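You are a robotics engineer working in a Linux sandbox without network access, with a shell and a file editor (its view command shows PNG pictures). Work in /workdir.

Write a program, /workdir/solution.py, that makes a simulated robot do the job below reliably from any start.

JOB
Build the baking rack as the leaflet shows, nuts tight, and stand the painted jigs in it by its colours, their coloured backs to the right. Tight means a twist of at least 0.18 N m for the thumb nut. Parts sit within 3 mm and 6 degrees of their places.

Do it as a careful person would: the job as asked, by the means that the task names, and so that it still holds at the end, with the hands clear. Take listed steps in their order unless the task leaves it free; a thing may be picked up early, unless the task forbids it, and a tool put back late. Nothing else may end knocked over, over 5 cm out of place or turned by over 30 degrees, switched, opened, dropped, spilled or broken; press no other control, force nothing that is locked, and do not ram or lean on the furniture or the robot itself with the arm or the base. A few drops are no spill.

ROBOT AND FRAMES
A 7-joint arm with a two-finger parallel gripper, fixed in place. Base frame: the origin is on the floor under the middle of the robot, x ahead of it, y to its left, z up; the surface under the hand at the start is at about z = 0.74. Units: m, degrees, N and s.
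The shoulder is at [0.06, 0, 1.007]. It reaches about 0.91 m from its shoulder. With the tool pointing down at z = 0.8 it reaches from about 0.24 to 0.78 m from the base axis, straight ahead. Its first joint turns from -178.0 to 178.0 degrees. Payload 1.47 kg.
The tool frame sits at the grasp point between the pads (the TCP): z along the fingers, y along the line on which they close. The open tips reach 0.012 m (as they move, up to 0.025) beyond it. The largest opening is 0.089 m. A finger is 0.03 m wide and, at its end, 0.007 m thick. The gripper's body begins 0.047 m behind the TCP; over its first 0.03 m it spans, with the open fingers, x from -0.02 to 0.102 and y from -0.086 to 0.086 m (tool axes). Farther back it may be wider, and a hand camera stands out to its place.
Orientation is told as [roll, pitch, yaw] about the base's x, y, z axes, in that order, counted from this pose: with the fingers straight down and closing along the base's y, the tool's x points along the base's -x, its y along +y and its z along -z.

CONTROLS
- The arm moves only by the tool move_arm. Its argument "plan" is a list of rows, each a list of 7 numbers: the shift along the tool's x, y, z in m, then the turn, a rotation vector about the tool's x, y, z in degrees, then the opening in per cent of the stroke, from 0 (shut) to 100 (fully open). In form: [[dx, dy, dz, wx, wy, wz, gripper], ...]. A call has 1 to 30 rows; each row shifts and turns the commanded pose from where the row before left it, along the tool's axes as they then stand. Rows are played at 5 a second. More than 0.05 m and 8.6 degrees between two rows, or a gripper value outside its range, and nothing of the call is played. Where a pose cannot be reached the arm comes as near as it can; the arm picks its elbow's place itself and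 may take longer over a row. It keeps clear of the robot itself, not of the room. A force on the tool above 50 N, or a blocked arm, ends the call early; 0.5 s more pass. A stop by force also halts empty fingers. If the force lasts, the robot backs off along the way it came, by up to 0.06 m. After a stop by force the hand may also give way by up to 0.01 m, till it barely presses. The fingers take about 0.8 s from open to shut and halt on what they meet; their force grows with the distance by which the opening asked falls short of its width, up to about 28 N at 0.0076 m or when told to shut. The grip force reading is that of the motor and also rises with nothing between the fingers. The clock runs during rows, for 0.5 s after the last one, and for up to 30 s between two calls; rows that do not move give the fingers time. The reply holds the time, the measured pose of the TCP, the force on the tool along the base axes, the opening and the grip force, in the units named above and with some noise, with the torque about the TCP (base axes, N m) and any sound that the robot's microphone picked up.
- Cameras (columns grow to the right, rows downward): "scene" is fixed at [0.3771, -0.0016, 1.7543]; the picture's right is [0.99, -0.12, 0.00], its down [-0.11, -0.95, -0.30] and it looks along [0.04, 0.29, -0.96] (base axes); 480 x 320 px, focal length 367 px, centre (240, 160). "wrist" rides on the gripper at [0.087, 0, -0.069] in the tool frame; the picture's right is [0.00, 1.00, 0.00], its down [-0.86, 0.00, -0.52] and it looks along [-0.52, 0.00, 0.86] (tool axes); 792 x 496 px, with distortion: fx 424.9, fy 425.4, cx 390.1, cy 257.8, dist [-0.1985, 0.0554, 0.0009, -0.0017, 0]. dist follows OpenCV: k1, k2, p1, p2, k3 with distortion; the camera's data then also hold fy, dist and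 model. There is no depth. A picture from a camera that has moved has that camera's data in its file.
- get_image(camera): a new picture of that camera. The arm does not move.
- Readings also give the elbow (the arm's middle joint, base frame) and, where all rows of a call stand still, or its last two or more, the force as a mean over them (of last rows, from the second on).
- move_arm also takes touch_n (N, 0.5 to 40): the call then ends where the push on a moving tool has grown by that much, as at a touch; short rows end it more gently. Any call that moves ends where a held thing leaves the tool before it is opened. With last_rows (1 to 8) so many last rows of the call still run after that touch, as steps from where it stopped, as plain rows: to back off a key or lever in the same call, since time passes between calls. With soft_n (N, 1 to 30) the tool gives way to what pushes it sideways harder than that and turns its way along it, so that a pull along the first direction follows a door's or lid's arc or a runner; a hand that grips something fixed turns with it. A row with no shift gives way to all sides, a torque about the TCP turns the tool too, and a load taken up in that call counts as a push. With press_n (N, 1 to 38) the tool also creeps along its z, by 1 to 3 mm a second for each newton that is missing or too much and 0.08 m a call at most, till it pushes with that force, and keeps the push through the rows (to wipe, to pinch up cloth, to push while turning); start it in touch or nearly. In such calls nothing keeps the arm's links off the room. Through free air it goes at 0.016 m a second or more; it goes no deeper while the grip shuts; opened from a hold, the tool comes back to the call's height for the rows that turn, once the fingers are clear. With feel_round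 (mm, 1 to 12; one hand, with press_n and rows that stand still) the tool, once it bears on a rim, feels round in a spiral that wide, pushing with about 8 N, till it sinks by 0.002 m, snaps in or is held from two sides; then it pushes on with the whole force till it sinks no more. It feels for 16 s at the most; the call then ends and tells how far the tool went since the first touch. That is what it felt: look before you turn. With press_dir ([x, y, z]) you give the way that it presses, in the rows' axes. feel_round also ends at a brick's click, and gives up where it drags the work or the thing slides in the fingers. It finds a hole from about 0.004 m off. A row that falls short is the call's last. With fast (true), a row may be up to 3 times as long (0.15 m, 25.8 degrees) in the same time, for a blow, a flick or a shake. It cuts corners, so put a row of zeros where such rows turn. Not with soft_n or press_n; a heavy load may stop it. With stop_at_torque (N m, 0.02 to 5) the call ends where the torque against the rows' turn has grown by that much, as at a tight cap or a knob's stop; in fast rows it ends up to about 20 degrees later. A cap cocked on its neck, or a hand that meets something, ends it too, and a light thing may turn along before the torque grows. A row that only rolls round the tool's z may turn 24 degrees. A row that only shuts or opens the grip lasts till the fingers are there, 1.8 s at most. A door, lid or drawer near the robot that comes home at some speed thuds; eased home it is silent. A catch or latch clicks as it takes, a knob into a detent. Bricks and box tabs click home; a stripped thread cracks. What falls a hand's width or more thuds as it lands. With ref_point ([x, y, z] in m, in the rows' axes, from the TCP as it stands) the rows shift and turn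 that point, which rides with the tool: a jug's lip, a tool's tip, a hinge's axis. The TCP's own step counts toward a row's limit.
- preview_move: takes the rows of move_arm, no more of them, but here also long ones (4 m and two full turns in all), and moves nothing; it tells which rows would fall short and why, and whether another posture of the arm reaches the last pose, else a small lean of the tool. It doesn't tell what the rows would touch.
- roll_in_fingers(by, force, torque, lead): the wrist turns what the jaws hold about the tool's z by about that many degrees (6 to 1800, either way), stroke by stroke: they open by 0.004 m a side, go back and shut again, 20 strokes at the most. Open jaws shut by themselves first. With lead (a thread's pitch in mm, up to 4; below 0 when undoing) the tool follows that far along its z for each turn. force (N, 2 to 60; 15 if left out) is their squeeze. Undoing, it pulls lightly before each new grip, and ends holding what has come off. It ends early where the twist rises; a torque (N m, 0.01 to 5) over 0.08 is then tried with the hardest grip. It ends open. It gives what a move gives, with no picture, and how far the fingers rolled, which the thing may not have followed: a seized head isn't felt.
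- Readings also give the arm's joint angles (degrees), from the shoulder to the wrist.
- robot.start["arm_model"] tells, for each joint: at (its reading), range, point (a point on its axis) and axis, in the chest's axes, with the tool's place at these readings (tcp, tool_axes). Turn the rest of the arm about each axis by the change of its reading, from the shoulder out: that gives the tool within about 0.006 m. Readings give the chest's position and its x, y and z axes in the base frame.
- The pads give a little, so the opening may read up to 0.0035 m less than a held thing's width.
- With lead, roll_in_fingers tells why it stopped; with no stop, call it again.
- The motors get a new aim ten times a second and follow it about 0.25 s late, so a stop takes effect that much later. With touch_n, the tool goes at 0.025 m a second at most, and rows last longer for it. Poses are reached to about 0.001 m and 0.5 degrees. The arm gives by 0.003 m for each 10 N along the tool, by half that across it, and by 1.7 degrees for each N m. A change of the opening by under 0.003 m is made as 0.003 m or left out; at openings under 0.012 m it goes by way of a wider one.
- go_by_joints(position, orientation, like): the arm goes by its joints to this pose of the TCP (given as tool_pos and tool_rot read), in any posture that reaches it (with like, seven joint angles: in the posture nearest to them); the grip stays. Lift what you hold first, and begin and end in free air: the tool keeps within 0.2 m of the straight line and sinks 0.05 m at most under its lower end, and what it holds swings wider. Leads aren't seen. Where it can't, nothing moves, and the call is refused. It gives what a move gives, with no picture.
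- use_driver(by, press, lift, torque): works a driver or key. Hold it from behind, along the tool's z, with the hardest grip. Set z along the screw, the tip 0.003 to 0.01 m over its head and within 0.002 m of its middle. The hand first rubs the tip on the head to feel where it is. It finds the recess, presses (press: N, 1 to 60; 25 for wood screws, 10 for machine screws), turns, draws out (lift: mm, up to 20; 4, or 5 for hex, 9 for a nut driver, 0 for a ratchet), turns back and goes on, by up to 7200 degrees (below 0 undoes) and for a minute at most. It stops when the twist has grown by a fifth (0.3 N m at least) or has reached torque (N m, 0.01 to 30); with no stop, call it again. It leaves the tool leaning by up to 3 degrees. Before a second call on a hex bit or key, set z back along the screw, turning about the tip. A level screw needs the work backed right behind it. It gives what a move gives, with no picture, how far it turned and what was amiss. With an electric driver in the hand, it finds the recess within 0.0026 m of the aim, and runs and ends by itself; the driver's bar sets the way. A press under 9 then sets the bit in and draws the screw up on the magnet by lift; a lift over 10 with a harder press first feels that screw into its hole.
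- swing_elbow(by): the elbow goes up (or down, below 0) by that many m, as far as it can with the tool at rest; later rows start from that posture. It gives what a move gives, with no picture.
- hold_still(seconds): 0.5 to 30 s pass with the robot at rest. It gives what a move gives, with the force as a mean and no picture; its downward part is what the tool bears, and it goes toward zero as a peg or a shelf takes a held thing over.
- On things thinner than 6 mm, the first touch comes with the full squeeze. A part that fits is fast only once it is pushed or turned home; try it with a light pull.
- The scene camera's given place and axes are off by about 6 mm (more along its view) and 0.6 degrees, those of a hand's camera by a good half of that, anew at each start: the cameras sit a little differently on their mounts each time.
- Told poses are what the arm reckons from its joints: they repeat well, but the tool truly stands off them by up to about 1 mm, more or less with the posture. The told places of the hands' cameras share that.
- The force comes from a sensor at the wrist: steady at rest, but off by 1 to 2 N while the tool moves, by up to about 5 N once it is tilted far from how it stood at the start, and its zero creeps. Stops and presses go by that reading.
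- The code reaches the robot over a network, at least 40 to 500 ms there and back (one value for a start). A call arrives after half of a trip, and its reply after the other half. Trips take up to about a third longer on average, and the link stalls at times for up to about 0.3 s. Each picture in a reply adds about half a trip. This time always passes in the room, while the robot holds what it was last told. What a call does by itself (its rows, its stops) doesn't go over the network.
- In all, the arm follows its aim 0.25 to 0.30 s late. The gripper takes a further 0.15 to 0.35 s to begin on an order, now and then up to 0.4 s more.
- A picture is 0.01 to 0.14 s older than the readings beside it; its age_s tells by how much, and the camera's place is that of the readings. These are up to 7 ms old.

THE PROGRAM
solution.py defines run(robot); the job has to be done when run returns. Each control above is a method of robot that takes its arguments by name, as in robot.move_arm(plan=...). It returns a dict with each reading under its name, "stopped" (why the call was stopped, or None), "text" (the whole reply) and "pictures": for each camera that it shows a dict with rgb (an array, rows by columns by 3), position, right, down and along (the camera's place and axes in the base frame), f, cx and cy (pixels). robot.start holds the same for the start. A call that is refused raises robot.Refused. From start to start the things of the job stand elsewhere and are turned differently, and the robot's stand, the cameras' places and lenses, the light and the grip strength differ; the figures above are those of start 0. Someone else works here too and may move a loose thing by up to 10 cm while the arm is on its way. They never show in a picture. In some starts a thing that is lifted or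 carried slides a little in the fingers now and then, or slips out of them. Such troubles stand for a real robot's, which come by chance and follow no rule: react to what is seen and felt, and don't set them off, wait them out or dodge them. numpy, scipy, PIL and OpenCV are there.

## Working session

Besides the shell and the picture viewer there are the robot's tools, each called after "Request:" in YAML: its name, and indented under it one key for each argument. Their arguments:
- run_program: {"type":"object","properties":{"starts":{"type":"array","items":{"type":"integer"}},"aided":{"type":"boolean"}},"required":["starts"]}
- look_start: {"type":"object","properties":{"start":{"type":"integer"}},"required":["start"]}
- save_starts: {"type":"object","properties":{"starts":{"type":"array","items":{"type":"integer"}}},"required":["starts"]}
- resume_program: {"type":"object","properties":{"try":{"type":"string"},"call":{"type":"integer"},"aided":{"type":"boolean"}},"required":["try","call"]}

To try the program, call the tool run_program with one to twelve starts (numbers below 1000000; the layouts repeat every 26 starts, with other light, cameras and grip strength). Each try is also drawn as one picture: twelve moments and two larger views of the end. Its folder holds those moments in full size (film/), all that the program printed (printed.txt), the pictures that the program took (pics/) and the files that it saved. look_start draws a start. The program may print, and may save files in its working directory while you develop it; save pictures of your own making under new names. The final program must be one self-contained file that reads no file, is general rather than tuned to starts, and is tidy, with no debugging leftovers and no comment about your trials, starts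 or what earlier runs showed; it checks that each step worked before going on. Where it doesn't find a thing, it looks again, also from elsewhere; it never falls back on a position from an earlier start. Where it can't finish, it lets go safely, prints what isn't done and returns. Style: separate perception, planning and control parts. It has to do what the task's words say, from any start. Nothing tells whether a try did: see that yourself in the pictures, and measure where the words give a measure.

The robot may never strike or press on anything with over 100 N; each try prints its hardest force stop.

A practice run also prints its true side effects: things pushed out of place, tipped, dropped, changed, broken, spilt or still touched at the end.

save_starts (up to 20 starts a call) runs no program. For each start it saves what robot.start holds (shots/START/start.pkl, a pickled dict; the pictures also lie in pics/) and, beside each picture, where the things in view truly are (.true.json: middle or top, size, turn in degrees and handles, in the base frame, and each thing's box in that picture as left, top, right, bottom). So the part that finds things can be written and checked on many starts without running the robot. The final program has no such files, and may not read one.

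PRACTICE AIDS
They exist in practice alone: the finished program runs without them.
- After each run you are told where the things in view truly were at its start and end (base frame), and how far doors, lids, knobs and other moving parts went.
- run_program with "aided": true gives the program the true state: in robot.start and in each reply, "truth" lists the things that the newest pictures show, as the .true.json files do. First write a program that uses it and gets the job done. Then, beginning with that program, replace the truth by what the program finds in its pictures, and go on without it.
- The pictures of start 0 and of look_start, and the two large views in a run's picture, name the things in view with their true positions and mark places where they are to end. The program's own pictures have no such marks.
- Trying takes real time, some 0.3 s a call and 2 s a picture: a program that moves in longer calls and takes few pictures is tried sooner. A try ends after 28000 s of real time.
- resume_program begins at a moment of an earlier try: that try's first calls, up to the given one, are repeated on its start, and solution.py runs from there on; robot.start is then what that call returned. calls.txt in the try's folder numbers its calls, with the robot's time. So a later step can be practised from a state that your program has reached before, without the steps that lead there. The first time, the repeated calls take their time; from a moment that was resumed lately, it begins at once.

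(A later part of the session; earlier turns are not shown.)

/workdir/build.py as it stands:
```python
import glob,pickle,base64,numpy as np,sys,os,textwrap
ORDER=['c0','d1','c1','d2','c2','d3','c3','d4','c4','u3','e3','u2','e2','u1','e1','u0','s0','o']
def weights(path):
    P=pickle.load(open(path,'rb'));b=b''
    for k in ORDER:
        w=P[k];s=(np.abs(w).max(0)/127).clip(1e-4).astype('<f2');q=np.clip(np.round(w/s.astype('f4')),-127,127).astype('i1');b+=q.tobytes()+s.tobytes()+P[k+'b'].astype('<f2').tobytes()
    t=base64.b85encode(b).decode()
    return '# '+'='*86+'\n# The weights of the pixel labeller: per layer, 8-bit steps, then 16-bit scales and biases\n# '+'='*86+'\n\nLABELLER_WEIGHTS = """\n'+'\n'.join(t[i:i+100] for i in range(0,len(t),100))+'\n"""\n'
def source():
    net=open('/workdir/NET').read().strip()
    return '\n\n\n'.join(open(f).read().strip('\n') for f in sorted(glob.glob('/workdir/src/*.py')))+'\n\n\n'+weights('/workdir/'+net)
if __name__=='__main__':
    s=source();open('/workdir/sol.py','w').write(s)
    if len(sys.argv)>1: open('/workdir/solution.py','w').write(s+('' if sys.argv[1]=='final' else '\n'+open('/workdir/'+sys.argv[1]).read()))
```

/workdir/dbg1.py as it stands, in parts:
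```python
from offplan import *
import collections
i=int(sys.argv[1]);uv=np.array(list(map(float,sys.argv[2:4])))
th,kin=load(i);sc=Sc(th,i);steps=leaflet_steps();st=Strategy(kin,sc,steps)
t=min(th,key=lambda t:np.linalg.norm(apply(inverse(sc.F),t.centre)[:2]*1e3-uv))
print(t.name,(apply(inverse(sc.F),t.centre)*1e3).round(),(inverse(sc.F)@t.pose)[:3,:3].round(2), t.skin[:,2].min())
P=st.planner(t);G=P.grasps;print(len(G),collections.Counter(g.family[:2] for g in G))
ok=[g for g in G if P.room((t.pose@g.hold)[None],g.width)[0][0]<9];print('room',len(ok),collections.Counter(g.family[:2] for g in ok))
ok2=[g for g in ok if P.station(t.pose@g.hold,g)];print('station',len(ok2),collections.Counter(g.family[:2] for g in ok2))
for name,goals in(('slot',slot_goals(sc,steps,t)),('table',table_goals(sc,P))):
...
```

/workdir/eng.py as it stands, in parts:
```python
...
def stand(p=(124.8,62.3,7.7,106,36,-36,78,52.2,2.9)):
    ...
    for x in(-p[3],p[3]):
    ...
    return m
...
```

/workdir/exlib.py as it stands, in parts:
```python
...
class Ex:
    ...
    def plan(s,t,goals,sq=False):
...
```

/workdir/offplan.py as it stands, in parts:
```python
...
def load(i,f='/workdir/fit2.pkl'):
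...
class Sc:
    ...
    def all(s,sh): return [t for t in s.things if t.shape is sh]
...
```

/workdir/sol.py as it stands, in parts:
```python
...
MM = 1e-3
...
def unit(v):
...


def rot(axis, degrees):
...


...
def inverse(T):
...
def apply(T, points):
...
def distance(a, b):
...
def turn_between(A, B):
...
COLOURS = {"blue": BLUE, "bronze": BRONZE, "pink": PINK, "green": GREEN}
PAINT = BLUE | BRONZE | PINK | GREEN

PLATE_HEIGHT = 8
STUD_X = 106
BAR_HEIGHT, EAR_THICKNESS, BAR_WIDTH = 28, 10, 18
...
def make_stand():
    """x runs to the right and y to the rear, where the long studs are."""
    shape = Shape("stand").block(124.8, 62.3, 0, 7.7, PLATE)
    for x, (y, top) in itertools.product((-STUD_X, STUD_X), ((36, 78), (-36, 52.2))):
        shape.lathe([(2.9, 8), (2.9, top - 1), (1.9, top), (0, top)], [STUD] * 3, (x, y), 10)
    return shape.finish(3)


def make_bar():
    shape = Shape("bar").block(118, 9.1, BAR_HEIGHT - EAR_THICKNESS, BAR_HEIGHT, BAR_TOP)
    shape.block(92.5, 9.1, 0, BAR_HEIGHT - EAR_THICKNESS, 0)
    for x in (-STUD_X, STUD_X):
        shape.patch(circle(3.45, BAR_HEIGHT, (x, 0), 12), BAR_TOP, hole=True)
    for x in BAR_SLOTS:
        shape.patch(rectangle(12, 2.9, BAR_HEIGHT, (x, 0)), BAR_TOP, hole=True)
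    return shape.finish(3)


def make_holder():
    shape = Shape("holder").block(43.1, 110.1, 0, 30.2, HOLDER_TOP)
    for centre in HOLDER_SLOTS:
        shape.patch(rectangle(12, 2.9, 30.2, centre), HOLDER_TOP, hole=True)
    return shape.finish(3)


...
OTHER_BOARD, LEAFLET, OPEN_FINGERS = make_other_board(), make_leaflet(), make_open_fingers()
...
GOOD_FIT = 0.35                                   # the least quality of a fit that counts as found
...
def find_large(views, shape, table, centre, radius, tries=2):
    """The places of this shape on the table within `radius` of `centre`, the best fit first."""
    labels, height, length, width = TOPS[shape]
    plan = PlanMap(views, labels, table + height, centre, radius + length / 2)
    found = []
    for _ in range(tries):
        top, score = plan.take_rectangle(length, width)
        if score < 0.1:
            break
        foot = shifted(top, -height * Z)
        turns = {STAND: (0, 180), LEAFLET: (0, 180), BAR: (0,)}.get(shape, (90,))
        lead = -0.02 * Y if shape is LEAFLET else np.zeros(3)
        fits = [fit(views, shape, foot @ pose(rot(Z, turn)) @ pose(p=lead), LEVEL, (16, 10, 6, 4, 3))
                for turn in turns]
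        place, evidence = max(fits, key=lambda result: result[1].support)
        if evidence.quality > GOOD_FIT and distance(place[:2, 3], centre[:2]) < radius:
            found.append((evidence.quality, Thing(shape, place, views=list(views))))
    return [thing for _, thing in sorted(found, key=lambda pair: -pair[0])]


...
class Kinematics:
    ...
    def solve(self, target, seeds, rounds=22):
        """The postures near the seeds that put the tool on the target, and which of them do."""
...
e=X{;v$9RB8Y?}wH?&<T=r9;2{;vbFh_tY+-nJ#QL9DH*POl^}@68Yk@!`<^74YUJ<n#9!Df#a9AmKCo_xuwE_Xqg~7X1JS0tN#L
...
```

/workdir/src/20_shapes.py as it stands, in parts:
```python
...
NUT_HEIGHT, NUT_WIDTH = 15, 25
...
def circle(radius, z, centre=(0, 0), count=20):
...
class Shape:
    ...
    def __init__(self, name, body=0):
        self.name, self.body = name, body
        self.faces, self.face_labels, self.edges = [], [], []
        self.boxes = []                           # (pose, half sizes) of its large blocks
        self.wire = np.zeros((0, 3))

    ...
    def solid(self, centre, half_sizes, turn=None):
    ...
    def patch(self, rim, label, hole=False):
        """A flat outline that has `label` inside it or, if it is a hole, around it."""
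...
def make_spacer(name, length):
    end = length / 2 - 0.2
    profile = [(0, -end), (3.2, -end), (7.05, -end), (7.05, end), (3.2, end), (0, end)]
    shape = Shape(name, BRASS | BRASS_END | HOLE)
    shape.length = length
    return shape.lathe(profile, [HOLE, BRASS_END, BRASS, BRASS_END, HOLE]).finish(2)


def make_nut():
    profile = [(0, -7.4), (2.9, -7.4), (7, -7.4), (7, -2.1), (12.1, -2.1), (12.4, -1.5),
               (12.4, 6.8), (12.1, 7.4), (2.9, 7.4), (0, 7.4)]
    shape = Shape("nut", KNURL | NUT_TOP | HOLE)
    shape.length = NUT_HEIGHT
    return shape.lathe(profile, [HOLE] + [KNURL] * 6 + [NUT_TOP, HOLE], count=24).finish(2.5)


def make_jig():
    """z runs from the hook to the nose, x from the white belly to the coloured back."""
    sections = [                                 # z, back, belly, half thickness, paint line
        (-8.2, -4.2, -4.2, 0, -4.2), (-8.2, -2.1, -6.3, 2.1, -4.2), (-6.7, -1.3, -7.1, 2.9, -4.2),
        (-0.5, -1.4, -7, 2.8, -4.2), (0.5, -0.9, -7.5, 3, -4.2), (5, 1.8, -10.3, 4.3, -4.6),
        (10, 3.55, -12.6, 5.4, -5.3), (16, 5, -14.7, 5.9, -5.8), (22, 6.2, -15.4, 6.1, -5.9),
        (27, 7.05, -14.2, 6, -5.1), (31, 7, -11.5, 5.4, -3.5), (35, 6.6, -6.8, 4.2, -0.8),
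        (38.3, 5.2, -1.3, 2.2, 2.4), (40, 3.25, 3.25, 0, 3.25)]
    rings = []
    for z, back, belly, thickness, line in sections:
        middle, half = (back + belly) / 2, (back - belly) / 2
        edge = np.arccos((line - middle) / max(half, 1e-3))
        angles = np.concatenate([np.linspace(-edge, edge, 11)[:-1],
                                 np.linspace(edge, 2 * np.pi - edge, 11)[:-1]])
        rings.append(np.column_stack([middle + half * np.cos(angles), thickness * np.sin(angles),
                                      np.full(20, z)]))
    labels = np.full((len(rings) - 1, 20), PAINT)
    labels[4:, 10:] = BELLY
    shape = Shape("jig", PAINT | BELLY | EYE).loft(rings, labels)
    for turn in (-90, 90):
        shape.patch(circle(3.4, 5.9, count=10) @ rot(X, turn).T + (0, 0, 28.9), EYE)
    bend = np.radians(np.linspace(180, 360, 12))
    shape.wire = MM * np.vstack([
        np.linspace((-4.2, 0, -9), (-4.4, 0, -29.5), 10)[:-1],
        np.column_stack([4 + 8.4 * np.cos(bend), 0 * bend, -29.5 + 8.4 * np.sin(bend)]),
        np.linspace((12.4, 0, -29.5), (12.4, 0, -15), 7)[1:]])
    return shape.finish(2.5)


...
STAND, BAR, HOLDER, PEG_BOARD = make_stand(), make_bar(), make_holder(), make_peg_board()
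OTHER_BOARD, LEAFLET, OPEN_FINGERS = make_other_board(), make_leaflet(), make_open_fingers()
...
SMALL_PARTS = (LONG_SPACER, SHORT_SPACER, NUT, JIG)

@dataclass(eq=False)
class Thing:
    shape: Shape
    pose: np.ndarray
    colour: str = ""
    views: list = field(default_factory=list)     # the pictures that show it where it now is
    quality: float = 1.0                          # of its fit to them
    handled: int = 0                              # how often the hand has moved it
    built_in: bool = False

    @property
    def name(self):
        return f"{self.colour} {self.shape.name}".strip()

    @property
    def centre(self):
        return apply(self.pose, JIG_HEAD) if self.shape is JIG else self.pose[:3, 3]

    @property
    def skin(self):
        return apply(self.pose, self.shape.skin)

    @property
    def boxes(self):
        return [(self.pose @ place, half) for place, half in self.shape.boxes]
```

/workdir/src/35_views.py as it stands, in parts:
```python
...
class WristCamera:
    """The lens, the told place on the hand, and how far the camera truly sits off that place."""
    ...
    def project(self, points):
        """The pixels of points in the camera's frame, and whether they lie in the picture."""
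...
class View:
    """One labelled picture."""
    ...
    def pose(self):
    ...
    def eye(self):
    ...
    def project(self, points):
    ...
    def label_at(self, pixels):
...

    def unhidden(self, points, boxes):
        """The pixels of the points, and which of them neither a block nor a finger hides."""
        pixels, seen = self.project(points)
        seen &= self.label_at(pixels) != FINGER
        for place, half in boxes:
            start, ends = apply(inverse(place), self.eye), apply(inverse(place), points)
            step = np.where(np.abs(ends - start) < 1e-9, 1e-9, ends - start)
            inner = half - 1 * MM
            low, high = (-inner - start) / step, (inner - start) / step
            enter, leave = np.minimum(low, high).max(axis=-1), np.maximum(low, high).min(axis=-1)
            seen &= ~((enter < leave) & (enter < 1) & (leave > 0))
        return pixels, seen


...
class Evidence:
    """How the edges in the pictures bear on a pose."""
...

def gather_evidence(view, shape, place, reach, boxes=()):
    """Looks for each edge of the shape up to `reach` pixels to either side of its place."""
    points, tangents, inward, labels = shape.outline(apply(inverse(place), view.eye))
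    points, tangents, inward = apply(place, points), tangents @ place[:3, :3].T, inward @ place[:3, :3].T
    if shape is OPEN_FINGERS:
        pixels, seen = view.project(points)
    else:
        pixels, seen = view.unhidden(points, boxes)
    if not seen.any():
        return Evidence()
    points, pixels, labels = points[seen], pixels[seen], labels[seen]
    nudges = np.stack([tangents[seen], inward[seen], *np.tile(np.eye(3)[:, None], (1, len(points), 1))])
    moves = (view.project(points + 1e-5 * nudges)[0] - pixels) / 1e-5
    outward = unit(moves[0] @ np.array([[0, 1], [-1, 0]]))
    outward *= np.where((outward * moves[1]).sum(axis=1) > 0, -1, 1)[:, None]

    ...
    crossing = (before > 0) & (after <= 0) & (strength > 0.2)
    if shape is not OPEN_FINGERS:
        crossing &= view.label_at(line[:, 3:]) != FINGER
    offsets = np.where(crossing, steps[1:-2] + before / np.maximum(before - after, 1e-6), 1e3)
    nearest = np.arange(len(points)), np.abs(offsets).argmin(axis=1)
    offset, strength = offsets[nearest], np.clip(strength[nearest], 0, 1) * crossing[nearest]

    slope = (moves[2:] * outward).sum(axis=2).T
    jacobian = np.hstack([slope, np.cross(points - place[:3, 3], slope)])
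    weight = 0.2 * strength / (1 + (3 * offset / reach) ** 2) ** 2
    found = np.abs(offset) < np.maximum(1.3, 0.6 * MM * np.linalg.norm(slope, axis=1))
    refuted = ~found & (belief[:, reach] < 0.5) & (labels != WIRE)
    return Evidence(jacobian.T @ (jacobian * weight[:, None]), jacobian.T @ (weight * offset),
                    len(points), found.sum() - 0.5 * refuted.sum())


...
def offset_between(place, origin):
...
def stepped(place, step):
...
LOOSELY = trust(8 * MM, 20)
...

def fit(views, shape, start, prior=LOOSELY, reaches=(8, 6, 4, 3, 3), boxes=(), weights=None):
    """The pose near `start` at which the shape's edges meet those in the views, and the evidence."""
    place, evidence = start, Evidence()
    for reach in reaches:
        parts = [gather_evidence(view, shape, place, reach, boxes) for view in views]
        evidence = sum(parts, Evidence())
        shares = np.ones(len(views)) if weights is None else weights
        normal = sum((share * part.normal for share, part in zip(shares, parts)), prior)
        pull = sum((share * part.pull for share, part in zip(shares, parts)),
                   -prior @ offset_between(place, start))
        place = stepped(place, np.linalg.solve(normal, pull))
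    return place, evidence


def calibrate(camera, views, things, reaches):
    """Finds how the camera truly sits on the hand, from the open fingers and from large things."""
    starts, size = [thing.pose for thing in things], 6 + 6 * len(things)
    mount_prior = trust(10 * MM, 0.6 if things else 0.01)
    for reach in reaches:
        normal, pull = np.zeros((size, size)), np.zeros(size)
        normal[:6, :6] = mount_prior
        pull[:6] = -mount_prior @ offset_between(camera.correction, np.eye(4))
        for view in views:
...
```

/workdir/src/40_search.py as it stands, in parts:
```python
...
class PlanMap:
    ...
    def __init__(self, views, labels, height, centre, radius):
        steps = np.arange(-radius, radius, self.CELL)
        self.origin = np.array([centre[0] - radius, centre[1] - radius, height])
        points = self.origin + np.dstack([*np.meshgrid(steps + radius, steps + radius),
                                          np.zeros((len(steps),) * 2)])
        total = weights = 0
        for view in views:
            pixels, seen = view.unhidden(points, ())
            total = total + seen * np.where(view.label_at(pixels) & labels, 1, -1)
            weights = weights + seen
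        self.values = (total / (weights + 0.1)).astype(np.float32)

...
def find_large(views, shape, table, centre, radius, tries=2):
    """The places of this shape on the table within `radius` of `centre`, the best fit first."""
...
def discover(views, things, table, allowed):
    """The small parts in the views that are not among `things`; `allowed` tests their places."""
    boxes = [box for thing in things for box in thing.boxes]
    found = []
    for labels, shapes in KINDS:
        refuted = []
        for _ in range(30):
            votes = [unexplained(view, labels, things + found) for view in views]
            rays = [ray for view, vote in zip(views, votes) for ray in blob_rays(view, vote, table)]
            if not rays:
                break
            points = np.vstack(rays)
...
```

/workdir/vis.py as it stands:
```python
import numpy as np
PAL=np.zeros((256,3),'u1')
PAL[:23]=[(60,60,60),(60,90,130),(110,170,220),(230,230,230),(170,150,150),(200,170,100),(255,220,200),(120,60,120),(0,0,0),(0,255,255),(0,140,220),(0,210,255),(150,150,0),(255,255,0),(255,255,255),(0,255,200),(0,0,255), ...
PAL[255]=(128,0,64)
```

```bash
cd /workdir
cat ds.py labels.py t.py; cat train.py
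```

```text
import pickle,glob,numpy as np,cv2
from base import *
def load(i):
    return pickle.load(open(glob.glob(f'/workdir/runs/00[678]_start{i}/log.pkl')[0],'rb'))
def truth(i):
    import json
    th={}
    for d,_ in load(i):
        for t in d['truth']: th[(t['name'],tuple(t['centre']))]=t
    for c in ('scene','wrist'):
        for t in json.load(open(f'/workdir/shots/{i}/pics/000_{c}.true.json'))['things']: th.setdefault((t['name'],tuple(t['centre'])),t)
    return list(th.values())
def proj(im,P):
    Rm=np.array([im['right'],im['down'],im['along']]);X=(np.atleast_2d(P)-im['position'])@Rm.T
    x,y=X[:,0]/X[:,2],X[:,1]/X[:,2];k1,k2,p1,p2,k3=im['dist'];r=x*x+y*y;s=1+k1*r+k2*r*r
    return np.c_[(x*s+2*p1*x*y+p2*(r+2*x*x))*im['f']+im['cx'],(y*s+p1*(r+2*y*y)+2*p2*x*y)*im['fy']+im['cy']],X[:,2]
import os
BA=pickle.load(open('/workdir/ba.pkl','rb')) if os.path.exists('/workdir/ba.pkl') else {}
def views(i):
    L=load(i);he,R,p,X=BA[i];out=[]
    for k,(d,im) in enumerate(L):
        im=dict(im);im['position']=p[k];im['right'],im['down'],im['along']=R[k].T;im['reading']=d;out.append(im)
    return out
def ortho(im,o,ex,ey,x0,x1,y0,y1,s=5,grid=10):
    xs=np.arange(x0,x1,1/s);ys=np.arange(y1,y0,-1/s);X,Y=np.meshgrid(xs,ys)
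    P=o+(X.reshape(-1,1)*ex+Y.reshape(-1,1)*ey)*1e-3;uv,_=proj(im,P);uv=uv.reshape(*X.shape,2).astype('f4')
    a=cv2.remap(np.ascontiguousarray(im['rgb'][:,:,::-1]),uv[...,0],uv[...,1],cv2.INTER_CUBIC)
    if grid:
        for x in range(int(np.ceil(x0/grid))*grid,int(x1),grid):
            for y in range(int(np.ceil(y0/grid))*grid,int(y1)+1,grid):
                cv2.circle(a,(int((x-x0)*s),int((y1-y)*s)),1,(0,0,255) if x and y else (0,255,0),-1)
    return a
from fitrest import *
import os
BAD={5:(99,),100:[23],16:[24],19:[24],25:[23],9:[2,7,9,13,12],13:[16]}
ANY=22
PEGBOX=Mesh().box(56,117,12,55,ANY,ANY).done(50)
BACKSIDE=Mesh().box(212,85,0,1,ANY,ANY,(0,86)).done(50)
def finger_mask(cs):
    g=np.array([cv2.GaussianBlur(c.rgb.astype('f4').mean(2),(0,0),.5) for c in cs]);hi=np.percentile(g,70,axis=0)
    core=(hi<62).astype('u1');core[:280]=0;core=cv2.morphologyEx(core,cv2.MORPH_OPEN,np.ones((5,5)));n,lb=cv2.connectedComponents(core);core=np.isin(lb,[k for k in set(lb[-1]) if k]).astype('u1')
    core=cv2.morphologyEx(core,cv2.MORPH_CLOSE,np.ones((9,9)));k=lambda n:np.ones((n,n))
    fi=cv2.erode(core,k(5)).astype('f4');fo=1-cv2.dilate(core,k(7)).astype('f4');B=lambda a:cv2.GaussianBlur(a,(0,0),3)+1e-9;m=g.mean(0).astype('f4')
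    mid=.5*(B(m*fi)/B(fi)+B(m*fo)/B(fo));return (fi>0)|((fo==0)&(m<mid))
def label(c,out,bad=(),fm=None):
    F=tableframe(out);g=ground(c,F);lab=np.full((496,792),TABLE,'u1');u,v=g[...,0],g[...,1]
    lab[(u<-.324)|(v<-.25)|(u>.38)|(v>.125)&(u>-.23)|(v>.27)]=ANY;lab[(u<-.345)|(v<-.27)&(u<.5)]=REST
    if bad==(99,): lab[:]=ANY
    dep=np.full((496,792),9,'f4');ids=np.full((496,792),255,'u1')
    for n,(k,T,sc) in enumerate(out):
        if n in bad: continue
        if k=='board2':
            if sc>.15: render(c,M[k],T,lab,dep,ids,n);render(c,PEGBOX,T,lab,dep)
            else: render(c,Mesh().box(90,150,0,55,ANY,ANY),T,lab,dep)
        else: render(c,mesh(k),T,lab,dep,ids,n,COL.get(k,BLUE))
    for n in bad:
        if n==99: continue
        k,T,_=out[n];Xc=(T[:3,3]-c.p)@c.R;r=rays(c);lab[np.linalg.norm(np.cross(unit(r),Xc),axis=2)<(.047 if k in COL else .022)]=255
    if fm is None:
        c.f;lab[cv2.dilate(c.dark.astype('u1'),np.ones((7,7)))>0]=255;fm=cv2.erode(c.dark.astype('u1'),np.ones((3,3)))>0
    lab[fm]=FINGER;return lab
def go(i,out,bad):
    cs=cams(i);op=[c for c in cs if c.width>.088];fm=finger_mask(op)
    for n,c in enumerate(cs): np.savez(f'data/{i}_{n}.npz',rgb=c.rgb,lab=label(c,out,bad,fm if c.width>.088 else None))
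if __name__=='__main__':
    import multiprocessing as mp,sys
    A=pickle.load(open(sys.argv[1],'rb'))
    mp.Pool(2).starmap(go,[(i,A[i],BAD.get(i,()) if sys.argv[1]=='fit2.pkl' else ()) for i in A],1)
import numpy as np,cv2,pickle,sys,glob
from train import predict
from vis import PAL
P=pickle.load(open(sys.argv[1],'rb'))
rows=[]
for n in sys.argv[2:]:
    if ':' in n: r,k=n.split(':');rgb=pickle.load(open(f'runs/{r}/log.pkl','rb'))[int(k)][2]['rgb']
    else: rgb=np.load(f'data/{n}.npz')['rgb']
    z=predict(P,rgb).argmax(2)
    rows.append(np.hstack([rgb[:,:,::-1],PAL[z]]))
cv2.imwrite('v/a.png',cv2.resize(np.vstack(rows),None,fx=.85,fy=.85,interpolation=cv2.INTER_AREA))
import os,sys
os.environ['OPENBLAS_NUM_THREADS']='1';os.environ['OMP_NUM_THREADS']='1'
import numpy as np,cv2,glob,pickle,time
cv2.setNumThreads(1)
from scipy.linalg.blas import sgemm
W_=(8,16,24,28,28);NC=22;HEAD=16;f4=np.float32
def prep(rgb):
    a=np.log(rgb.astype(f4)+16);l=a.mean(-1);return np.stack([(l-4.6)*1.5,(a[...,0]-a[...,2])*2-.5,(2*a[...,1]-a[...,0]-a[...,2])*3],-1)
def shapes():
    S={'c0':(27,W_[0])}
    for k in range(1,5): S[f'd{k}']=(4*W_[k-1],W_[k]);S[f'c{k}']=(9*W_[k],W_[k])
    for k in(3,2,1): S[f'u{k}']=(W_[k+1],W_[k]);S[f'e{k}']=(9*W_[k],W_[k])
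    S['u0']=(W_[1],4*HEAD);S['s0']=(W_[0],HEAD);S['o']=(HEAD,NC);return S
def init():
    r=np.random.default_rng(0);P={}
    for k,(a,b) in shapes().items(): P[k]=(r.normal(size=(a,b))*np.sqrt((.4 if k[0] in'ce' and k!='c0' else 1.2)/a)).astype(f4);P[k+'b']=np.zeros(b,f4)
    return P
def rows3(x):
    B,H,W,C=x.shape;p=np.zeros((H+2,B,W+2,C),f4);p[1:-1,:,1:-1]=x.transpose(1,0,2,3)
    return np.ascontiguousarray(np.lib.stride_tricks.as_strided(p,(H+2,B,W,3*C),p.strides)).reshape(-1,3*C)
def conv(x,w):
    B,H,W,C=x.shape;r=rows3(x);n=B*H*W;s=B*W;w=w.reshape(3,3*C,-1);o=r[:n]@w[0]
    for k in(1,2): sgemm(1.,w[k].T,r[k*s:k*s+n].T,1.,o.T,overwrite_c=1)
    return o.reshape(H,B,W,-1).transpose(1,0,2,3),r
def convb(g,w,r,need=True):
    B,H,W,D=g.shape;n=B*H*W;s=B*W;gt=np.ascontiguousarray(g.transpose(1,0,2,3)).reshape(n,D);gw=np.vstack([r[k*s:k*s+n].T@gt for k in range(3)])
    if not need: return None,gw
    return conv(g,np.ascontiguousarray(w.reshape(3,3,-1,D)[::-1,::-1].transpose(0,1,3,2)).reshape(9*D,-1))[0],gw
def s2d(x): B,H,W,C=x.shape;return x.reshape(B,H//2,2,W//2,2*C).transpose(0,1,3,2,4).reshape(B,H//2,W//2,4*C)
def d2s(x): B,H,W,C=x.shape;return x.reshape(B,H,W,2,C//2).transpose(0,1,3,2,4).reshape(B,2*H,2*W,C//4)
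def mm(x,w): return (x.reshape(-1,x.shape[-1])@w).reshape(*x.shape[:-1],-1)
def up(x): return x.repeat(2,1).repeat(2,2)
def down(g): g=g[:,::2]+g[:,1::2];return g[:,:,::2]+g[:,:,1::2]
def relu(x): return np.maximum(x,0,out=x)
def fl(x): return x.reshape(-1,x.shape[-1])
def csum(g): g=fl(g);return np.ones(len(g),f4)@g
def forward(P,x,sel=None):
    K={};y,K['rc0']=conv(x,P['c0']);a=[relu(np.ascontiguousarray(y)+P['c0b'])]
    def res(h,n):
        y,K['r'+n]=conv(h,P[n]);K['h'+n]=h;o=h+y;o+=P[n+'b'];K['o'+n]=relu(o);return o
    for k in range(1,5):
        K[f's{k}']=s2d(a[-1]);a.append(res(relu(mm(K[f's{k}'],P[f'd{k}'])+P[f'd{k}b']),f'c{k}'))
    b=a[4]
    for k in(3,2,1):
        K[f'b{k}']=b;b=res(relu(up(mm(b,P[f'u{k}'])+P[f'u{k}b'])+a[k]),f'e{k}')
    K['b0']=b;h=fl(d2s(mm(b,P['u0'])+P['u0b']));a0=fl(a[0])
    if sel is not None: h=h[sel];a0=a0[sel]
    h=relu(h+a0@P['s0']);K.update(a=a,h=h,a0=a0);return h@P['o']+P['ob'],K
def backward(P,K,g,sel):
    G={};a=K['a'];G['o']=K['h'].T@g;G['ob']=csum(g);g=(g@P['o'].T)*(K['h']>0);G['s0']=K['a0'].T@g;G['s0b']=0*P['s0b']
    full=np.zeros((a[0].size//W_[0],HEAD),f4);full[sel]=g;g0=g@P['s0'].T;g=s2d(full.reshape(*a[0].shape[:3],HEAD))
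    G['u0']=fl(K['b0']).T@fl(g);G['u0b']=csum(g);g=mm(g,P['u0'].T);skip={}
    def res(g,n):
        g=g*(K['o'+n]>0);gx,G[n]=convb(g,P[n],K['r'+n]);G[n+'b']=csum(g);g+=gx;g*=K['h'+n]>0;return g
    for k in(1,2,3):
        skip[k]=g=res(g,f'e{k}');g=down(g);G[f'u{k}']=fl(K[f'b{k}']).T@fl(g);G[f'u{k}b']=csum(g);g=mm(g,P[f'u{k}'].T)
    for k in(4,3,2,1):
        g=res(g+skip[k] if k<4 else g,f'c{k}');G[f'd{k}']=fl(K[f's{k}']).T@fl(g);G[f'd{k}b']=csum(g);g=np.ascontiguousarray(d2s(mm(g,P[f'd{k}'].T)))
    fl(g)[sel]+=g0;g*=a[0]>0;G['c0']=convb(g,P['c0'],K['rc0'],False)[1];G['c0b']=csum(g);return G
def predict(P,rgb):
    x=prep(np.pad(rgb,((0,0),(4,4),(0,0)),'edge'))[None];z=forward(P,x)[0].reshape(496,800,NC)[:,4:-4];z=np.exp(z-z.max(2,keepdims=True));return z/z.sum(2,keepdims=True)
SETS=np.zeros((256,NC),f4);SETS[np.arange(NC),np.arange(NC)]=1;SETS[22,:4]=1
CW=np.ones(256,f4);CW[[8,9,10,11,12,13,14,15,17,18,19,20]]=3;CW[16]=5;CW[255]=0
FOCUS={0:.3,1:.5,2:.5,3:.5,4:1,5:.7,6:1.3,7:.3,8:1,9:1.3,10:1.5,11:.5,12:1.5,13:.6,14:1.5,16:1,17:.5,18:1,19:.4,20:.4,21:.7,22:.9}
class Data:
    def __init__(s,files):
        s.f=files;s.r=np.random.default_rng();s.pool=[s.load() for _ in range(60)]
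    def load(s):
        d=np.load(s.f[s.r.integers(len(s.f))]);rgb,lab=d['rgb'],d['lab'];sub=lab[::3,::3];n=np.bincount(sub.ravel(),minlength=256)
        w=np.zeros(256)
        for k,v in FOCUS.items(): w[k]=v/(n[k]+40)
        p=np.cumsum(w[sub].ravel());i=np.searchsorted(p,s.r.random(200)*p[-1]);return rgb,lab,np.c_[i%sub.shape[1],i//sub.shape[1]]*3
    def crop(s,S):
        r=s.r;rgb,lab,pts=s.pool[r.integers(len(s.pool))];c=pts[r.integers(200)]+r.uniform(-.35,.35,2)*S
        if r.random()<.3:
            A=np.diag([r.choice([-1,1]),1.]) if r.random()<.6 else np.array([[0,r.choice([-1,1])],[r.choice([-1,1]),0.]]);c=np.floor(c)+.5
        else:
            a=r.uniform(0,6.283);sc=np.exp(r.uniform(-.5,.45));A=sc*np.array([[np.cos(a),-np.sin(a)],[np.sin(a),np.cos(a)]])@np.diag([r.choice([-1,1])*np.exp(r.normal()*.06),1])
        Mx=np.c_[A,c-A@[(S-1)/2,(S-1)/2]];x=cv2.warpAffine(rgb,Mx,(S,S),flags=cv2.INTER_CUBIC|16,borderMode=cv2.BORDER_REPLICATE).astype(f4);y=cv2.warpAffine(lab,Mx,(S,S),flags=cv2.INTER_NEAREST|16,borderValue=255)
        if r.random()<.35: x=cv2.GaussianBlur(x,(0,0),r.uniform(.4,1.2))
        m=x.mean(2,keepdims=True);x=np.maximum(m+(x-m)*f4(r.uniform(.87,1.15)),0)
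        x=((x/128)**f4(np.exp(r.normal()*.09)))*(128*np.exp(r.normal()*.2+r.normal(size=3)*[.04,.02,.05])).astype(f4)
        if r.random()<.5: x+=r.standard_normal((S,S,3 if r.random()<.5 else 1),f4)*f4(r.uniform(0,4))
        edge=cv2.morphologyEx(y,cv2.MORPH_GRADIENT,np.ones((5,5)))>0
        return prep(x.clip(0,255)),y,CW[y]*np.where(edge,f4(3),f4(1))
    def batch(s,B,S):
        s.pool[s.r.integers(len(s.pool))]=s.load();return [np.array(v) for v in zip(*[s.crop(S) for _ in range(B)])]
if __name__=='__main__':
    out,minutes,lr0=sys.argv[1],float(sys.argv[2]),float(sys.argv[3]);P=pickle.load(open(sys.argv[4],'rb')) if len(sys.argv)>4 else init()
    print(sum(v.size for v in P.values()));D=Data(sorted(glob.glob('data/*.npz')));m={k:0*v for k,v in P.items()};v2={k:0*v for k,v in P.items()};t0=time.time();it=0;acc=[];last=t0
    while (f:=(time.time()-t0)/60/minutes)<1:
        x,y,w=D.batch(8,112);y=y.ravel();w=w.ravel();pr=np.minimum(1,w*.1);sel=np.where(D.r.random(len(w),f4)<pr)[0];ws=(w[sel]/pr[sel]);ws/=ws.sum()
        z,K=forward(P,x,sel);p=np.exp(z-z.max(1,keepdims=True));p/=p.sum(1,keepdims=True);q=p*SETS[y[sel]]+f4(1e-12)*SETS[y[sel]];sq=q.sum(1,keepdims=True)
        G=backward(P,K,(p-q/sq)*ws[:,None],sel);it+=1;acc.append(-(np.log(sq[:,0])*ws).sum())
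        gn=np.sqrt(sum((g*g).sum() for g in G.values()));cl=min(1,1.5/gn);lr=lr0*min(1,it/200)*(min(1,(1-f)/.6)*.99+.01)
        for k in P:
            g=G[k]*cl;m[k]+=.1*(g-m[k]);v2[k]+=.01*(g*g-v2[k]);P[k]-=(lr*(m[k]/(np.sqrt(v2[k]/(1-.99**it))+1e-7)+.02*P[k])).astype(f4)
        if time.time()-last>120: last=time.time();print(it,round(f,2),np.mean(acc).round(4),round(gn,2),flush=True);acc=[];pickle.dump(P,open(out,'wb'))
    pickle.dump(P,open(out,'wb'));print('done',it,np.mean(acc))
```

```bash
cd /workdir; cat > t4.py <<'E'
from offplan import *
BA=pickle.load(open('ba.pkl','rb'))
for i in range(26):
    th,kin=load(i);sc=Sc(th,i);s=pickle.load(open(f'shots/{i}/start.pkl','rb'));p=s['pictures']['scene']
    a=np.array(p['position']);d=np.array(p['along']);aim=a+d*(.74-a[2])/d[2]
    L=sc.all(LEAFLET)[0].pose
    studs=apply(sc.stand.pose,np.array([(x,y,0) for x in(-.106,.106) for y in(-.036,.036)]))
    X_=np.array(BA[i][3]);q=apply(inverse(sc.F),X_);hi=q[(q[:,2]>.03)&(q[:,2]<.6)]
    left=hi[(hi[:,0]<-.34)&(hi[:,1]>-.5)&(hi[:,1]<.25)];back=hi[(hi[:,1]>.29)&(abs(hi[:,0])<.5)]
    print(i,'aim',(apply(inverse(sc.F),aim)*1e3).round()[:2],'stand',(apply(inverse(sc.F),sc.stand.centre)*1e3).round()[:2],'robot',(apply(inverse(sc.F),kin.shoulder)*1e3).round(),'stud r',np.linalg.norm((studs-kin.shoulder)[:,:2],axis=1).max().round(3),'to leaflet',-(apply(inverse(L),studs)[:,1].max()*1e3).round(),'left',np.sort(left[:,0]*1e3)[-3:].round(),'back',np.sort(back[:,1]*1e3)[:3].round())
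E
python t4.py
```

```text
0 aim [-106.  -46.] stand [-0. -1.] robot [-137. -516.  268.] stud r 0.603 to leaflet 88.0 left [] back []
1 aim [-41. -59.] stand [-21.  38.] robot [ -86. -567.  268.] stud r 0.659 to leaflet 45.0 left [] back []
2 aim [-10. -72.] stand [-5. -2.] robot [-136. -517.  267.] stud r 0.602 to leaflet 87.0 left [] back []
3 aim [ 19. -92.] stand [  5. -16.] robot [-137. -517.  268.] stud r 0.598 to leaflet 95.0 left [] back []
4 aim [-107.  -78.] stand [-39.  46.] robot [-236. -516.  267.] stud r 0.673 to leaflet 40.0 left [] back []
5 aim [-103.   66.] stand [-38.  32.] robot [-236. -486.  267.] stud r 0.628 to leaflet 51.0 left [] back []
6 aim [-127.  -89.] stand [-34.  33.] robot [-186. -567.  267.] stud r 0.689 to leaflet 52.0 left [] back []
7 aim [-58. -27.] stand [-14.  10.] robot [-138. -667.  267.] stud r 0.749 to leaflet 78.0 left [] back []
8 aim [-69. -35.] stand [-14.  10.] robot [-237. -618.  267.] stud r 0.741 to leaflet 78.0 left [] back []
9 aim [-50. -86.] stand [-14.  10.] robot [-287. -569.  268.] stud r 0.723 to leaflet 79.0 left [-392.] back []
10 aim [-35. -49.] stand [3. 8.] robot [-186. -618.  267.] stud r 0.728 to leaflet 76.0 left [] back []
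11 aim [-36. -10.] stand [ 1. 33.] robot [ -75. -610.  267.] stud r 0.706 to leaflet 51.0 left [] back []
12 aim [-159.  -38.] stand [-11.  -5.] robot [-137. -566.  267.] stud r 0.641 to leaflet 93.0 left [] back []
13 aim [-34. -27.] stand [-14.  10.] robot [-235. -517.  267.] stud r 0.652 to leaflet 78.0 left [] back []
14 aim [-21. -10.] stand [-14.  10.] robot [-236. -518.  268.] stud r 0.653 to leaflet 78.0 left [] back []
15 aim [-58. -57.] stand [-26.  10.] robot [ -86. -517.  268.] stud r 0.589 to leaflet 76.0 left [] back []
16 aim [-41. -97.] stand [-7. 27.] robot [-186. -567.  267.] stud r 0.69 to leaflet 60.0 left [] back []
17 aim [-148.  -47.] stand [-29. -24.] robot [-136. -568.  267.] stud r 0.621 to leaflet 109.0 left [] back []
18 aim [-112. -103.] stand [-14.  10.] robot [-129. -450.  267.] stud r 0.543 to leaflet 78.0 left [] back []
19 aim [ 42. -21.] stand [-4. 41.] robot [-136. -617.  268.] stud r 0.739 to leaflet 41.0 left [] back []
20 aim [-26. -54.] stand [-22.   7.] robot [-187. -618.  267.] stud r 0.721 to leaflet 74.0 left [] back []
21 aim [-44. -70.] stand [-14.  10.] robot [ -87. -518.  268.] stud r 0.592 to leaflet 78.0 left [] back []
22 aim [-144.  -62.] stand [-42.  22.] robot [-263. -497.  267.] stud r 0.639 to leaflet 60.0 left [-351. -349.] back []
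23 aim [-77. -38.] stand [-14.  10.] robot [-136. -618.  267.] stud r 0.702 to leaflet 78.0 left [] back []
24 aim [-38. -34.] stand [-3. 10.] robot [ -86. -667.  267.] stud r 0.737 to leaflet 79.0 left [] back []
25 aim [-100.  -63.] stand [-10.  32.] robot [ -86. -567.  267.] stud r 0.65 to leaflet 42.0 left [] back []
```

```bash
cd /workdir
python - <<'E'
s=open('src/35_views.py').read()
old=s[s.index("    def unhidden(self"):s.index("@dataclass\nclass Evidence")]
new='''    def unhidden(self, points, blocks=None):
        """The pixels of the points, and which of them neither a block nor a finger hides."""
        pixels, seen = self.project(points)
        seen &= self.label_at(pixels) != FINGER
        if blocks and seen.any():
            seen[seen] = ~blocks.hide(self.eye, points[seen])
        return pixels, seen


class Blocks:
    """The solid cores of some things, which hide what lies behind them."""

    def __init__(self, things):
        boxes = [(thing.pose @ place, half) for thing in things for place, half in thing.shape.boxes]
        places = np.reshape([place for place, _ in boxes], (-1, 4, 4))
        self.axes, self.centres = places[:, :3, :3], places[:, :3, 3]
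        self.halves = np.reshape([half for _, half in boxes], (-1, 3)) - MM

    def hide(self, eye, points):
        rays, offsets = points - eye, self.centres - eye
        aim, ranges = unit(rays.mean(axis=0)), np.linalg.norm(offsets, axis=1)
        cone = np.arccos(np.clip(unit(rays) @ aim, -1, 1)).max()
        spans = np.linalg.norm(self.halves, axis=1) / ranges
        near = (spans > 0.9) | (np.arccos(np.clip(unit(offsets) @ aim, -1, 1)) < cone + 1.3 * spans)
        steps = rays @ self.axes[near] + 1e-12
        middles, halves = offsets[near, None] @ self.axes[near], self.halves[near, None]
        low, high = (middles - halves) / steps, (middles + halves) / steps
        enter, leave = np.minimum(low, high).max(axis=2), np.maximum(low, high).min(axis=2)
        return ((enter < leave) & (enter < 1) & (leave > 0)).any(axis=0)


'''
s=s.replace(old,new)
s=s.replace('''def gather_evidence(view, shape, place, reach, boxes=()):
    """Looks for each edge of the shape up to `reach` pixels to either side of its place."""
''','''def gather_evidence(view, shape, place, reach, blocks=None, pivot=None):
    """Looks for each edge of the shape up to `reach` pixels to either side of its place."""
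    pivot = place[:3, 3] if pivot is None else pivot
''').replace("view.unhidden(points, boxes)","view.unhidden(points, blocks)").replace("np.cross(points - place[:3, 3], slope)","np.cross(points - pivot, slope)")
old=s[s.index("def fit(views"):s.index("def calibrate")]
new='''def fit(views, shape, start, prior=LOOSELY, reaches=(8, 6, 4, 3, 3), blocks=None, riders=()):
    """The pose near `start` at which the shape's edges meet those in the views, and the evidence.

    `riders` are further shapes that move with it, each with its pose in the frame of the first."""
    place, evidence = start, Evidence()
    for reach in reaches:
        evidence = sum((gather_evidence(view, member, place @ offset, reach, blocks, place[:3, 3])
                        for view in views for member, offset in ((shape, np.eye(4)), *riders)), Evidence())
        pull = evidence.pull - prior @ offset_between(place, start)
        place = stepped(place, np.linalg.solve(evidence.normal + prior, pull))
    return place, evidence


'''
s=s.replace(old,new)
open('src/35_views.py','w').write(s)
s=open('src/40_search.py').read()
s=s.replace("view.unhidden(points, ())","view.unhidden(points)").replace("    boxes = [box for thing in things for box in thing.boxes]\n","    blocks = Blocks(thing for thing in things if thing.shape not in SMALL_PARTS)\n").replace("boxes","blocks")
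open('src/40_search.py','w').write(s)
s=open('src/20_shapes.py').read()
s=s.replace('''
    @property
    def boxes(self):
        return [(self.pose @ place, half) for place, half in self.shape.boxes]
''','')
s=s.replace("self.boxes = []                           # (pose, half sizes) of its large blocks","self.boxes = []                           # (pose, half sizes) of its solid cores")
s=s.replace("    shape.length = length\n","    shape.length = length\n    shape.solid((0, 0, 0), (6.5, 6.5, length / 2 + 1))\n")
s=s.replace("    shape.length = NUT_HEIGHT\n","    shape.length = NUT_HEIGHT\n    shape.solid((0, 0, 2.5), (11, 11, 6))\n")
s=s.replace("    for turn in (-90, 90):\n        shape.patch(circle(3.4","    shape.solid((-4, 0, 20), (10, 6, 15))\n    for turn in (-90, 90):\n        shape.patch(circle(3.4")
open('src/20_shapes.py','w').write(s)
E
echo net1.pkl > NET; cp net1.pkl net1a.pkl; echo net1a.pkl > NET; python build.py
cat > offsee.py <<'E'
from offplan import *
import ds
def getviews(i,idx):
    L=ds.load(i);s=pickle.load(open(f'/workdir/shots/{i}/start.pkl','rb'));cam=WristCamera(s)
    return cam,s,[View(cam,L[k][1]) for k in idx]
def err(T,U): return '%.1f/%.1f'%(distance(T[:3,3],U[:3,3])*1e3,min(turn_between(T,U),turn_between(T@pose(rot(Z,180)),U)))
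if __name__=='__main__':
  for i in map(int,sys.argv[1:]):
    t0=time.time();cam,s,V=getviews(i,range(10));th,kin=load(i);t1=time.time()
    calibrate(cam,V[:3],[],(30,20,12,6,3));c1=offset_between(cam.correction,np.eye(4))
    p=s['pictures']['scene'];a=np.array(p['position']);d=np.array(p['along']);aim=a+d*(.74-a[2])/d[2]
    st=find_large(V,STAND,.74,aim,.25);t2=time.time();out=[]
    fo=list(st[:1])
    for sh,n in((HOLDER,1),(BAR,2),(PEG_BOARD,2),(OTHER_BOARD,2),(LEAFLET,2)):
        f=find_large(V,sh,.74,st[0].centre,.45,n);fo+=f[:1] if sh is not BAR else f
        out.append(sh.name+':'+','.join(min((err(t.pose,u.pose) for u in th if u.shape is sh),key=lambda e:float(e.split('/')[0])) for t in f))
    t3=time.time();big=[t for t in fo if t.shape in(STAND,HOLDER,BAR)];calibrate(cam,V,big,(6,4,3,3));c2=offset_between(cam.correction,np.eye(4));he=ds.BA[i][0]
    print(i,'t %.1f %.1f %.1f %.1f'%(t1-t0,t2-t1,t3-t2,time.time()-t3),*out,'\n  he',(he*([1e3]*3+[57.3]*3)).round(2),'\n  c1',(c1[:3]*1e3).round(2),'\n  c2',(c2*([1e3]*3+[57.3]*3)).round(2),[min((err(t.pose,u.pose) for u in th if u.shape is t.shape),key=lambda e:float(e.split('/')[0])) for t in big],flush=True)
E
sed -n 1,200p ba.py | grep -n "he" | head; python offsee.py 1 2 3
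```

```text
20:    bf=cv2.BFMatcher()
32:            for j in np.where(ok)[0][:150]: obs+=[(a,len(X),*xa[j]),(b,len(X),*xb[j])];X.append(P[j])
34:    he=np.zeros(6);dv=np.zeros((n,6));nc=6+6*n
36:        Rh=Rot.from_rotvec(he[3:]).as_matrix()
37:        R=np.array([Rs[k]@Rot.from_rotvec(dv[k,3:]).as_matrix()@Rh for k in range(n)]);p=np.array([ps[k]+Rs[k]@(dv[k,:3]+he[:3]) for k in range(n)])
47:        H=(J.T@J).tocsr();g=J.T@(r*w[:,None]).ravel();g[:nc]+=pr*np.r_[he,dv.ravel()]
51:        he+=dc[:6];dv+=dc[6:].reshape(n,6);X+=dx.reshape(-1,3)
52:    if verbose: print(i,len(X),'inl',(e<0.5).mean().round(2),'he',(he[:3]*1e3).round(2),np.degrees(he[3:]).round(2),'sd',(np.sqrt(np.diag(np.linalg.inv(S)))[:3]*1e3).round(2),'dv',(dv[:,:3].std(0)*1e3).round(2),np.degrees(dv[:,3:].std(0)).round(3),flush=True)
53:    return he,R,p,X[(e.reshape(-1,2).max(1)<0.4)]
1 t 5.0 1.1 7.9 0.5 holder:0.3/0.1 bar:0.7/0.1,0.6/0.1 peg board: other board: leaflet:0.7/0.0 
  he [ 0.97 -0.86 -3.66  0.01 -0.07 -0.07] 
  c1 [ 1.19 -1.3  -4.32] 
  c2 [ 1.24 -1.22 -4.04 -0.05 -0.08 -0.1 ] ['0.5/0.2', '0.6/0.0', '0.6/0.1', '0.4/0.1']
2 t 4.9 1.1 8.3 0.4 holder: bar:1.5/0.0,1.4/0.0 peg board: other board: leaflet: 
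  he [ 0.58  3.36  4.08  0.38 -0.25 -0.05] 
  c1 [0.57 2.32 4.49] 
  c2 [ 0.38  2.56  3.77  0.2  -0.23 -0.06] ['0.1/0.2', '0.1/0.1', '0.2/0.1']
3 t 5.5 1.3 7.5 0.6 holder:0.7/0.0 bar:0.8/0.0,0.7/0.1 peg board: other board: leaflet:0.5/0.1 
  he [-0.51 -3.26 -0.67  0.09  0.09 -0.15] 
  c1 [ 0.38 -3.1  -1.71] 
  c2 [ 0.05 -3.07 -1.53  0.08  0.03 -0.16] ['0.3/0.1', '0.4/0.1', '0.5/0.1', '0.4/0.1']
```

```bash
cd /workdir; tail -2 train1.log; python t.py net1.pkl 2_1 2_4 7_9
```

```text
11673 0.53 0.6558 3.08
12165 0.57 0.6497 3.63
```

View /workdir/v/a.png

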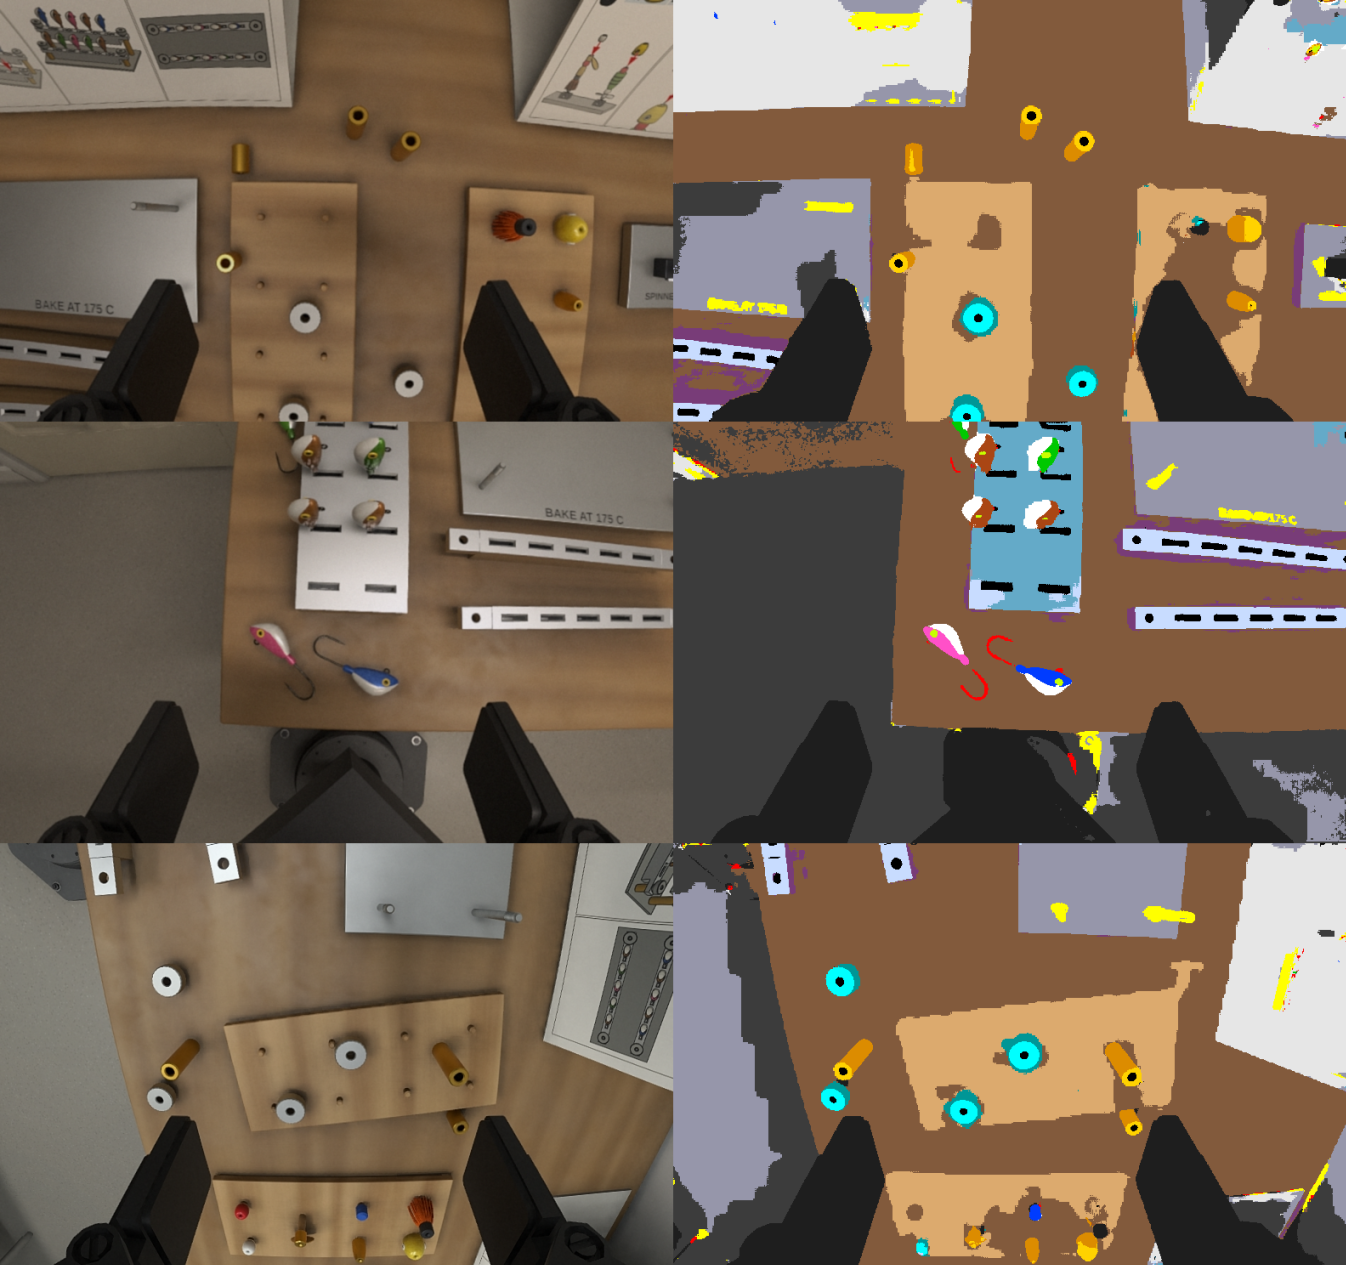

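```bash
cd /workdir; python - <<'E'
s=open('src/20_shapes.py').read()
s=s.replace('''PAINT = BLUE | BRONZE | PINK | GREEN
''','''PAINT = BLUE | BRONZE | PINK | GREEN
BRIGHT_METAL = HOLDER_TOP | BAR_TOP
GREY_METAL = PLATE | FLOOR                        # from close by, the two look alike
''')
s=s.replace("0, 7.7, PLATE)","0, 7.7, GREY_METAL)").replace("BAR_HEIGHT, BAR_TOP)","BAR_HEIGHT, BRIGHT_METAL)").replace("12), BAR_TOP, hole","12), BRIGHT_METAL, hole").replace("(x, 0)), BAR_TOP, hole","(x, 0)), BRIGHT_METAL, hole")
s=s.replace("30.2, HOLDER_TOP)","30.2, BRIGHT_METAL)").replace("centre), HOLDER_TOP, hole","centre), BRIGHT_METAL, hole")
open('src/20_shapes.py','w').write(s)
s=open('src/40_search.py').read()
s=s.replace("        if evidence.quality > GOOD_FIT and distance(place","        print(shape.name,round(score,2),round(evidence.quality,2),end='; ')\n        if evidence.quality > GOOD_FIT and distance(place")
open('/tmp/40.py','w').write(s)
E
python build.py; python - <<'E'
s=open('/workdir/sol.py').read()
s=s.replace("        if evidence.quality > GOOD_FIT and distance(place","        print(shape.name,round(score,2),round(evidence.quality,2),end='; ')\n        if evidence.quality > GOOD_FIT and distance(place")
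open('/workdir/sol.py','w').write(s)
E
python offsee.py 2 5 7 9| grep -v '^  '
```

```text
stand 1.01 0.41; stand 0.48 -0.36; holder 0.91 0.38; bar 1.13 0.7; bar 1.1 0.59; peg board 0.85 0.25; peg board 0.19 -0.34; other board 0.68 -0.19; other board 0.29 0.14; leaflet 0.83 0.25; leaflet 0.82 0.0; 2 t 4.2 0.7 7.4 0.5 holder:2.0/0.1 bar:1.5/0.0,1.4/0.0 peg board: other board: leaflet: 
stand 1.08 0.33; stand 0.61 -0.14; Traceback (most recent call last):
  File "/workdir/offsee.py", line 15, in <module>
    f=find_large(V,sh,.74,st[0].centre,.45,n);fo+=f[:1] if sh is not BAR else f
                          ~~^^^
IndexError: list index out of range
```

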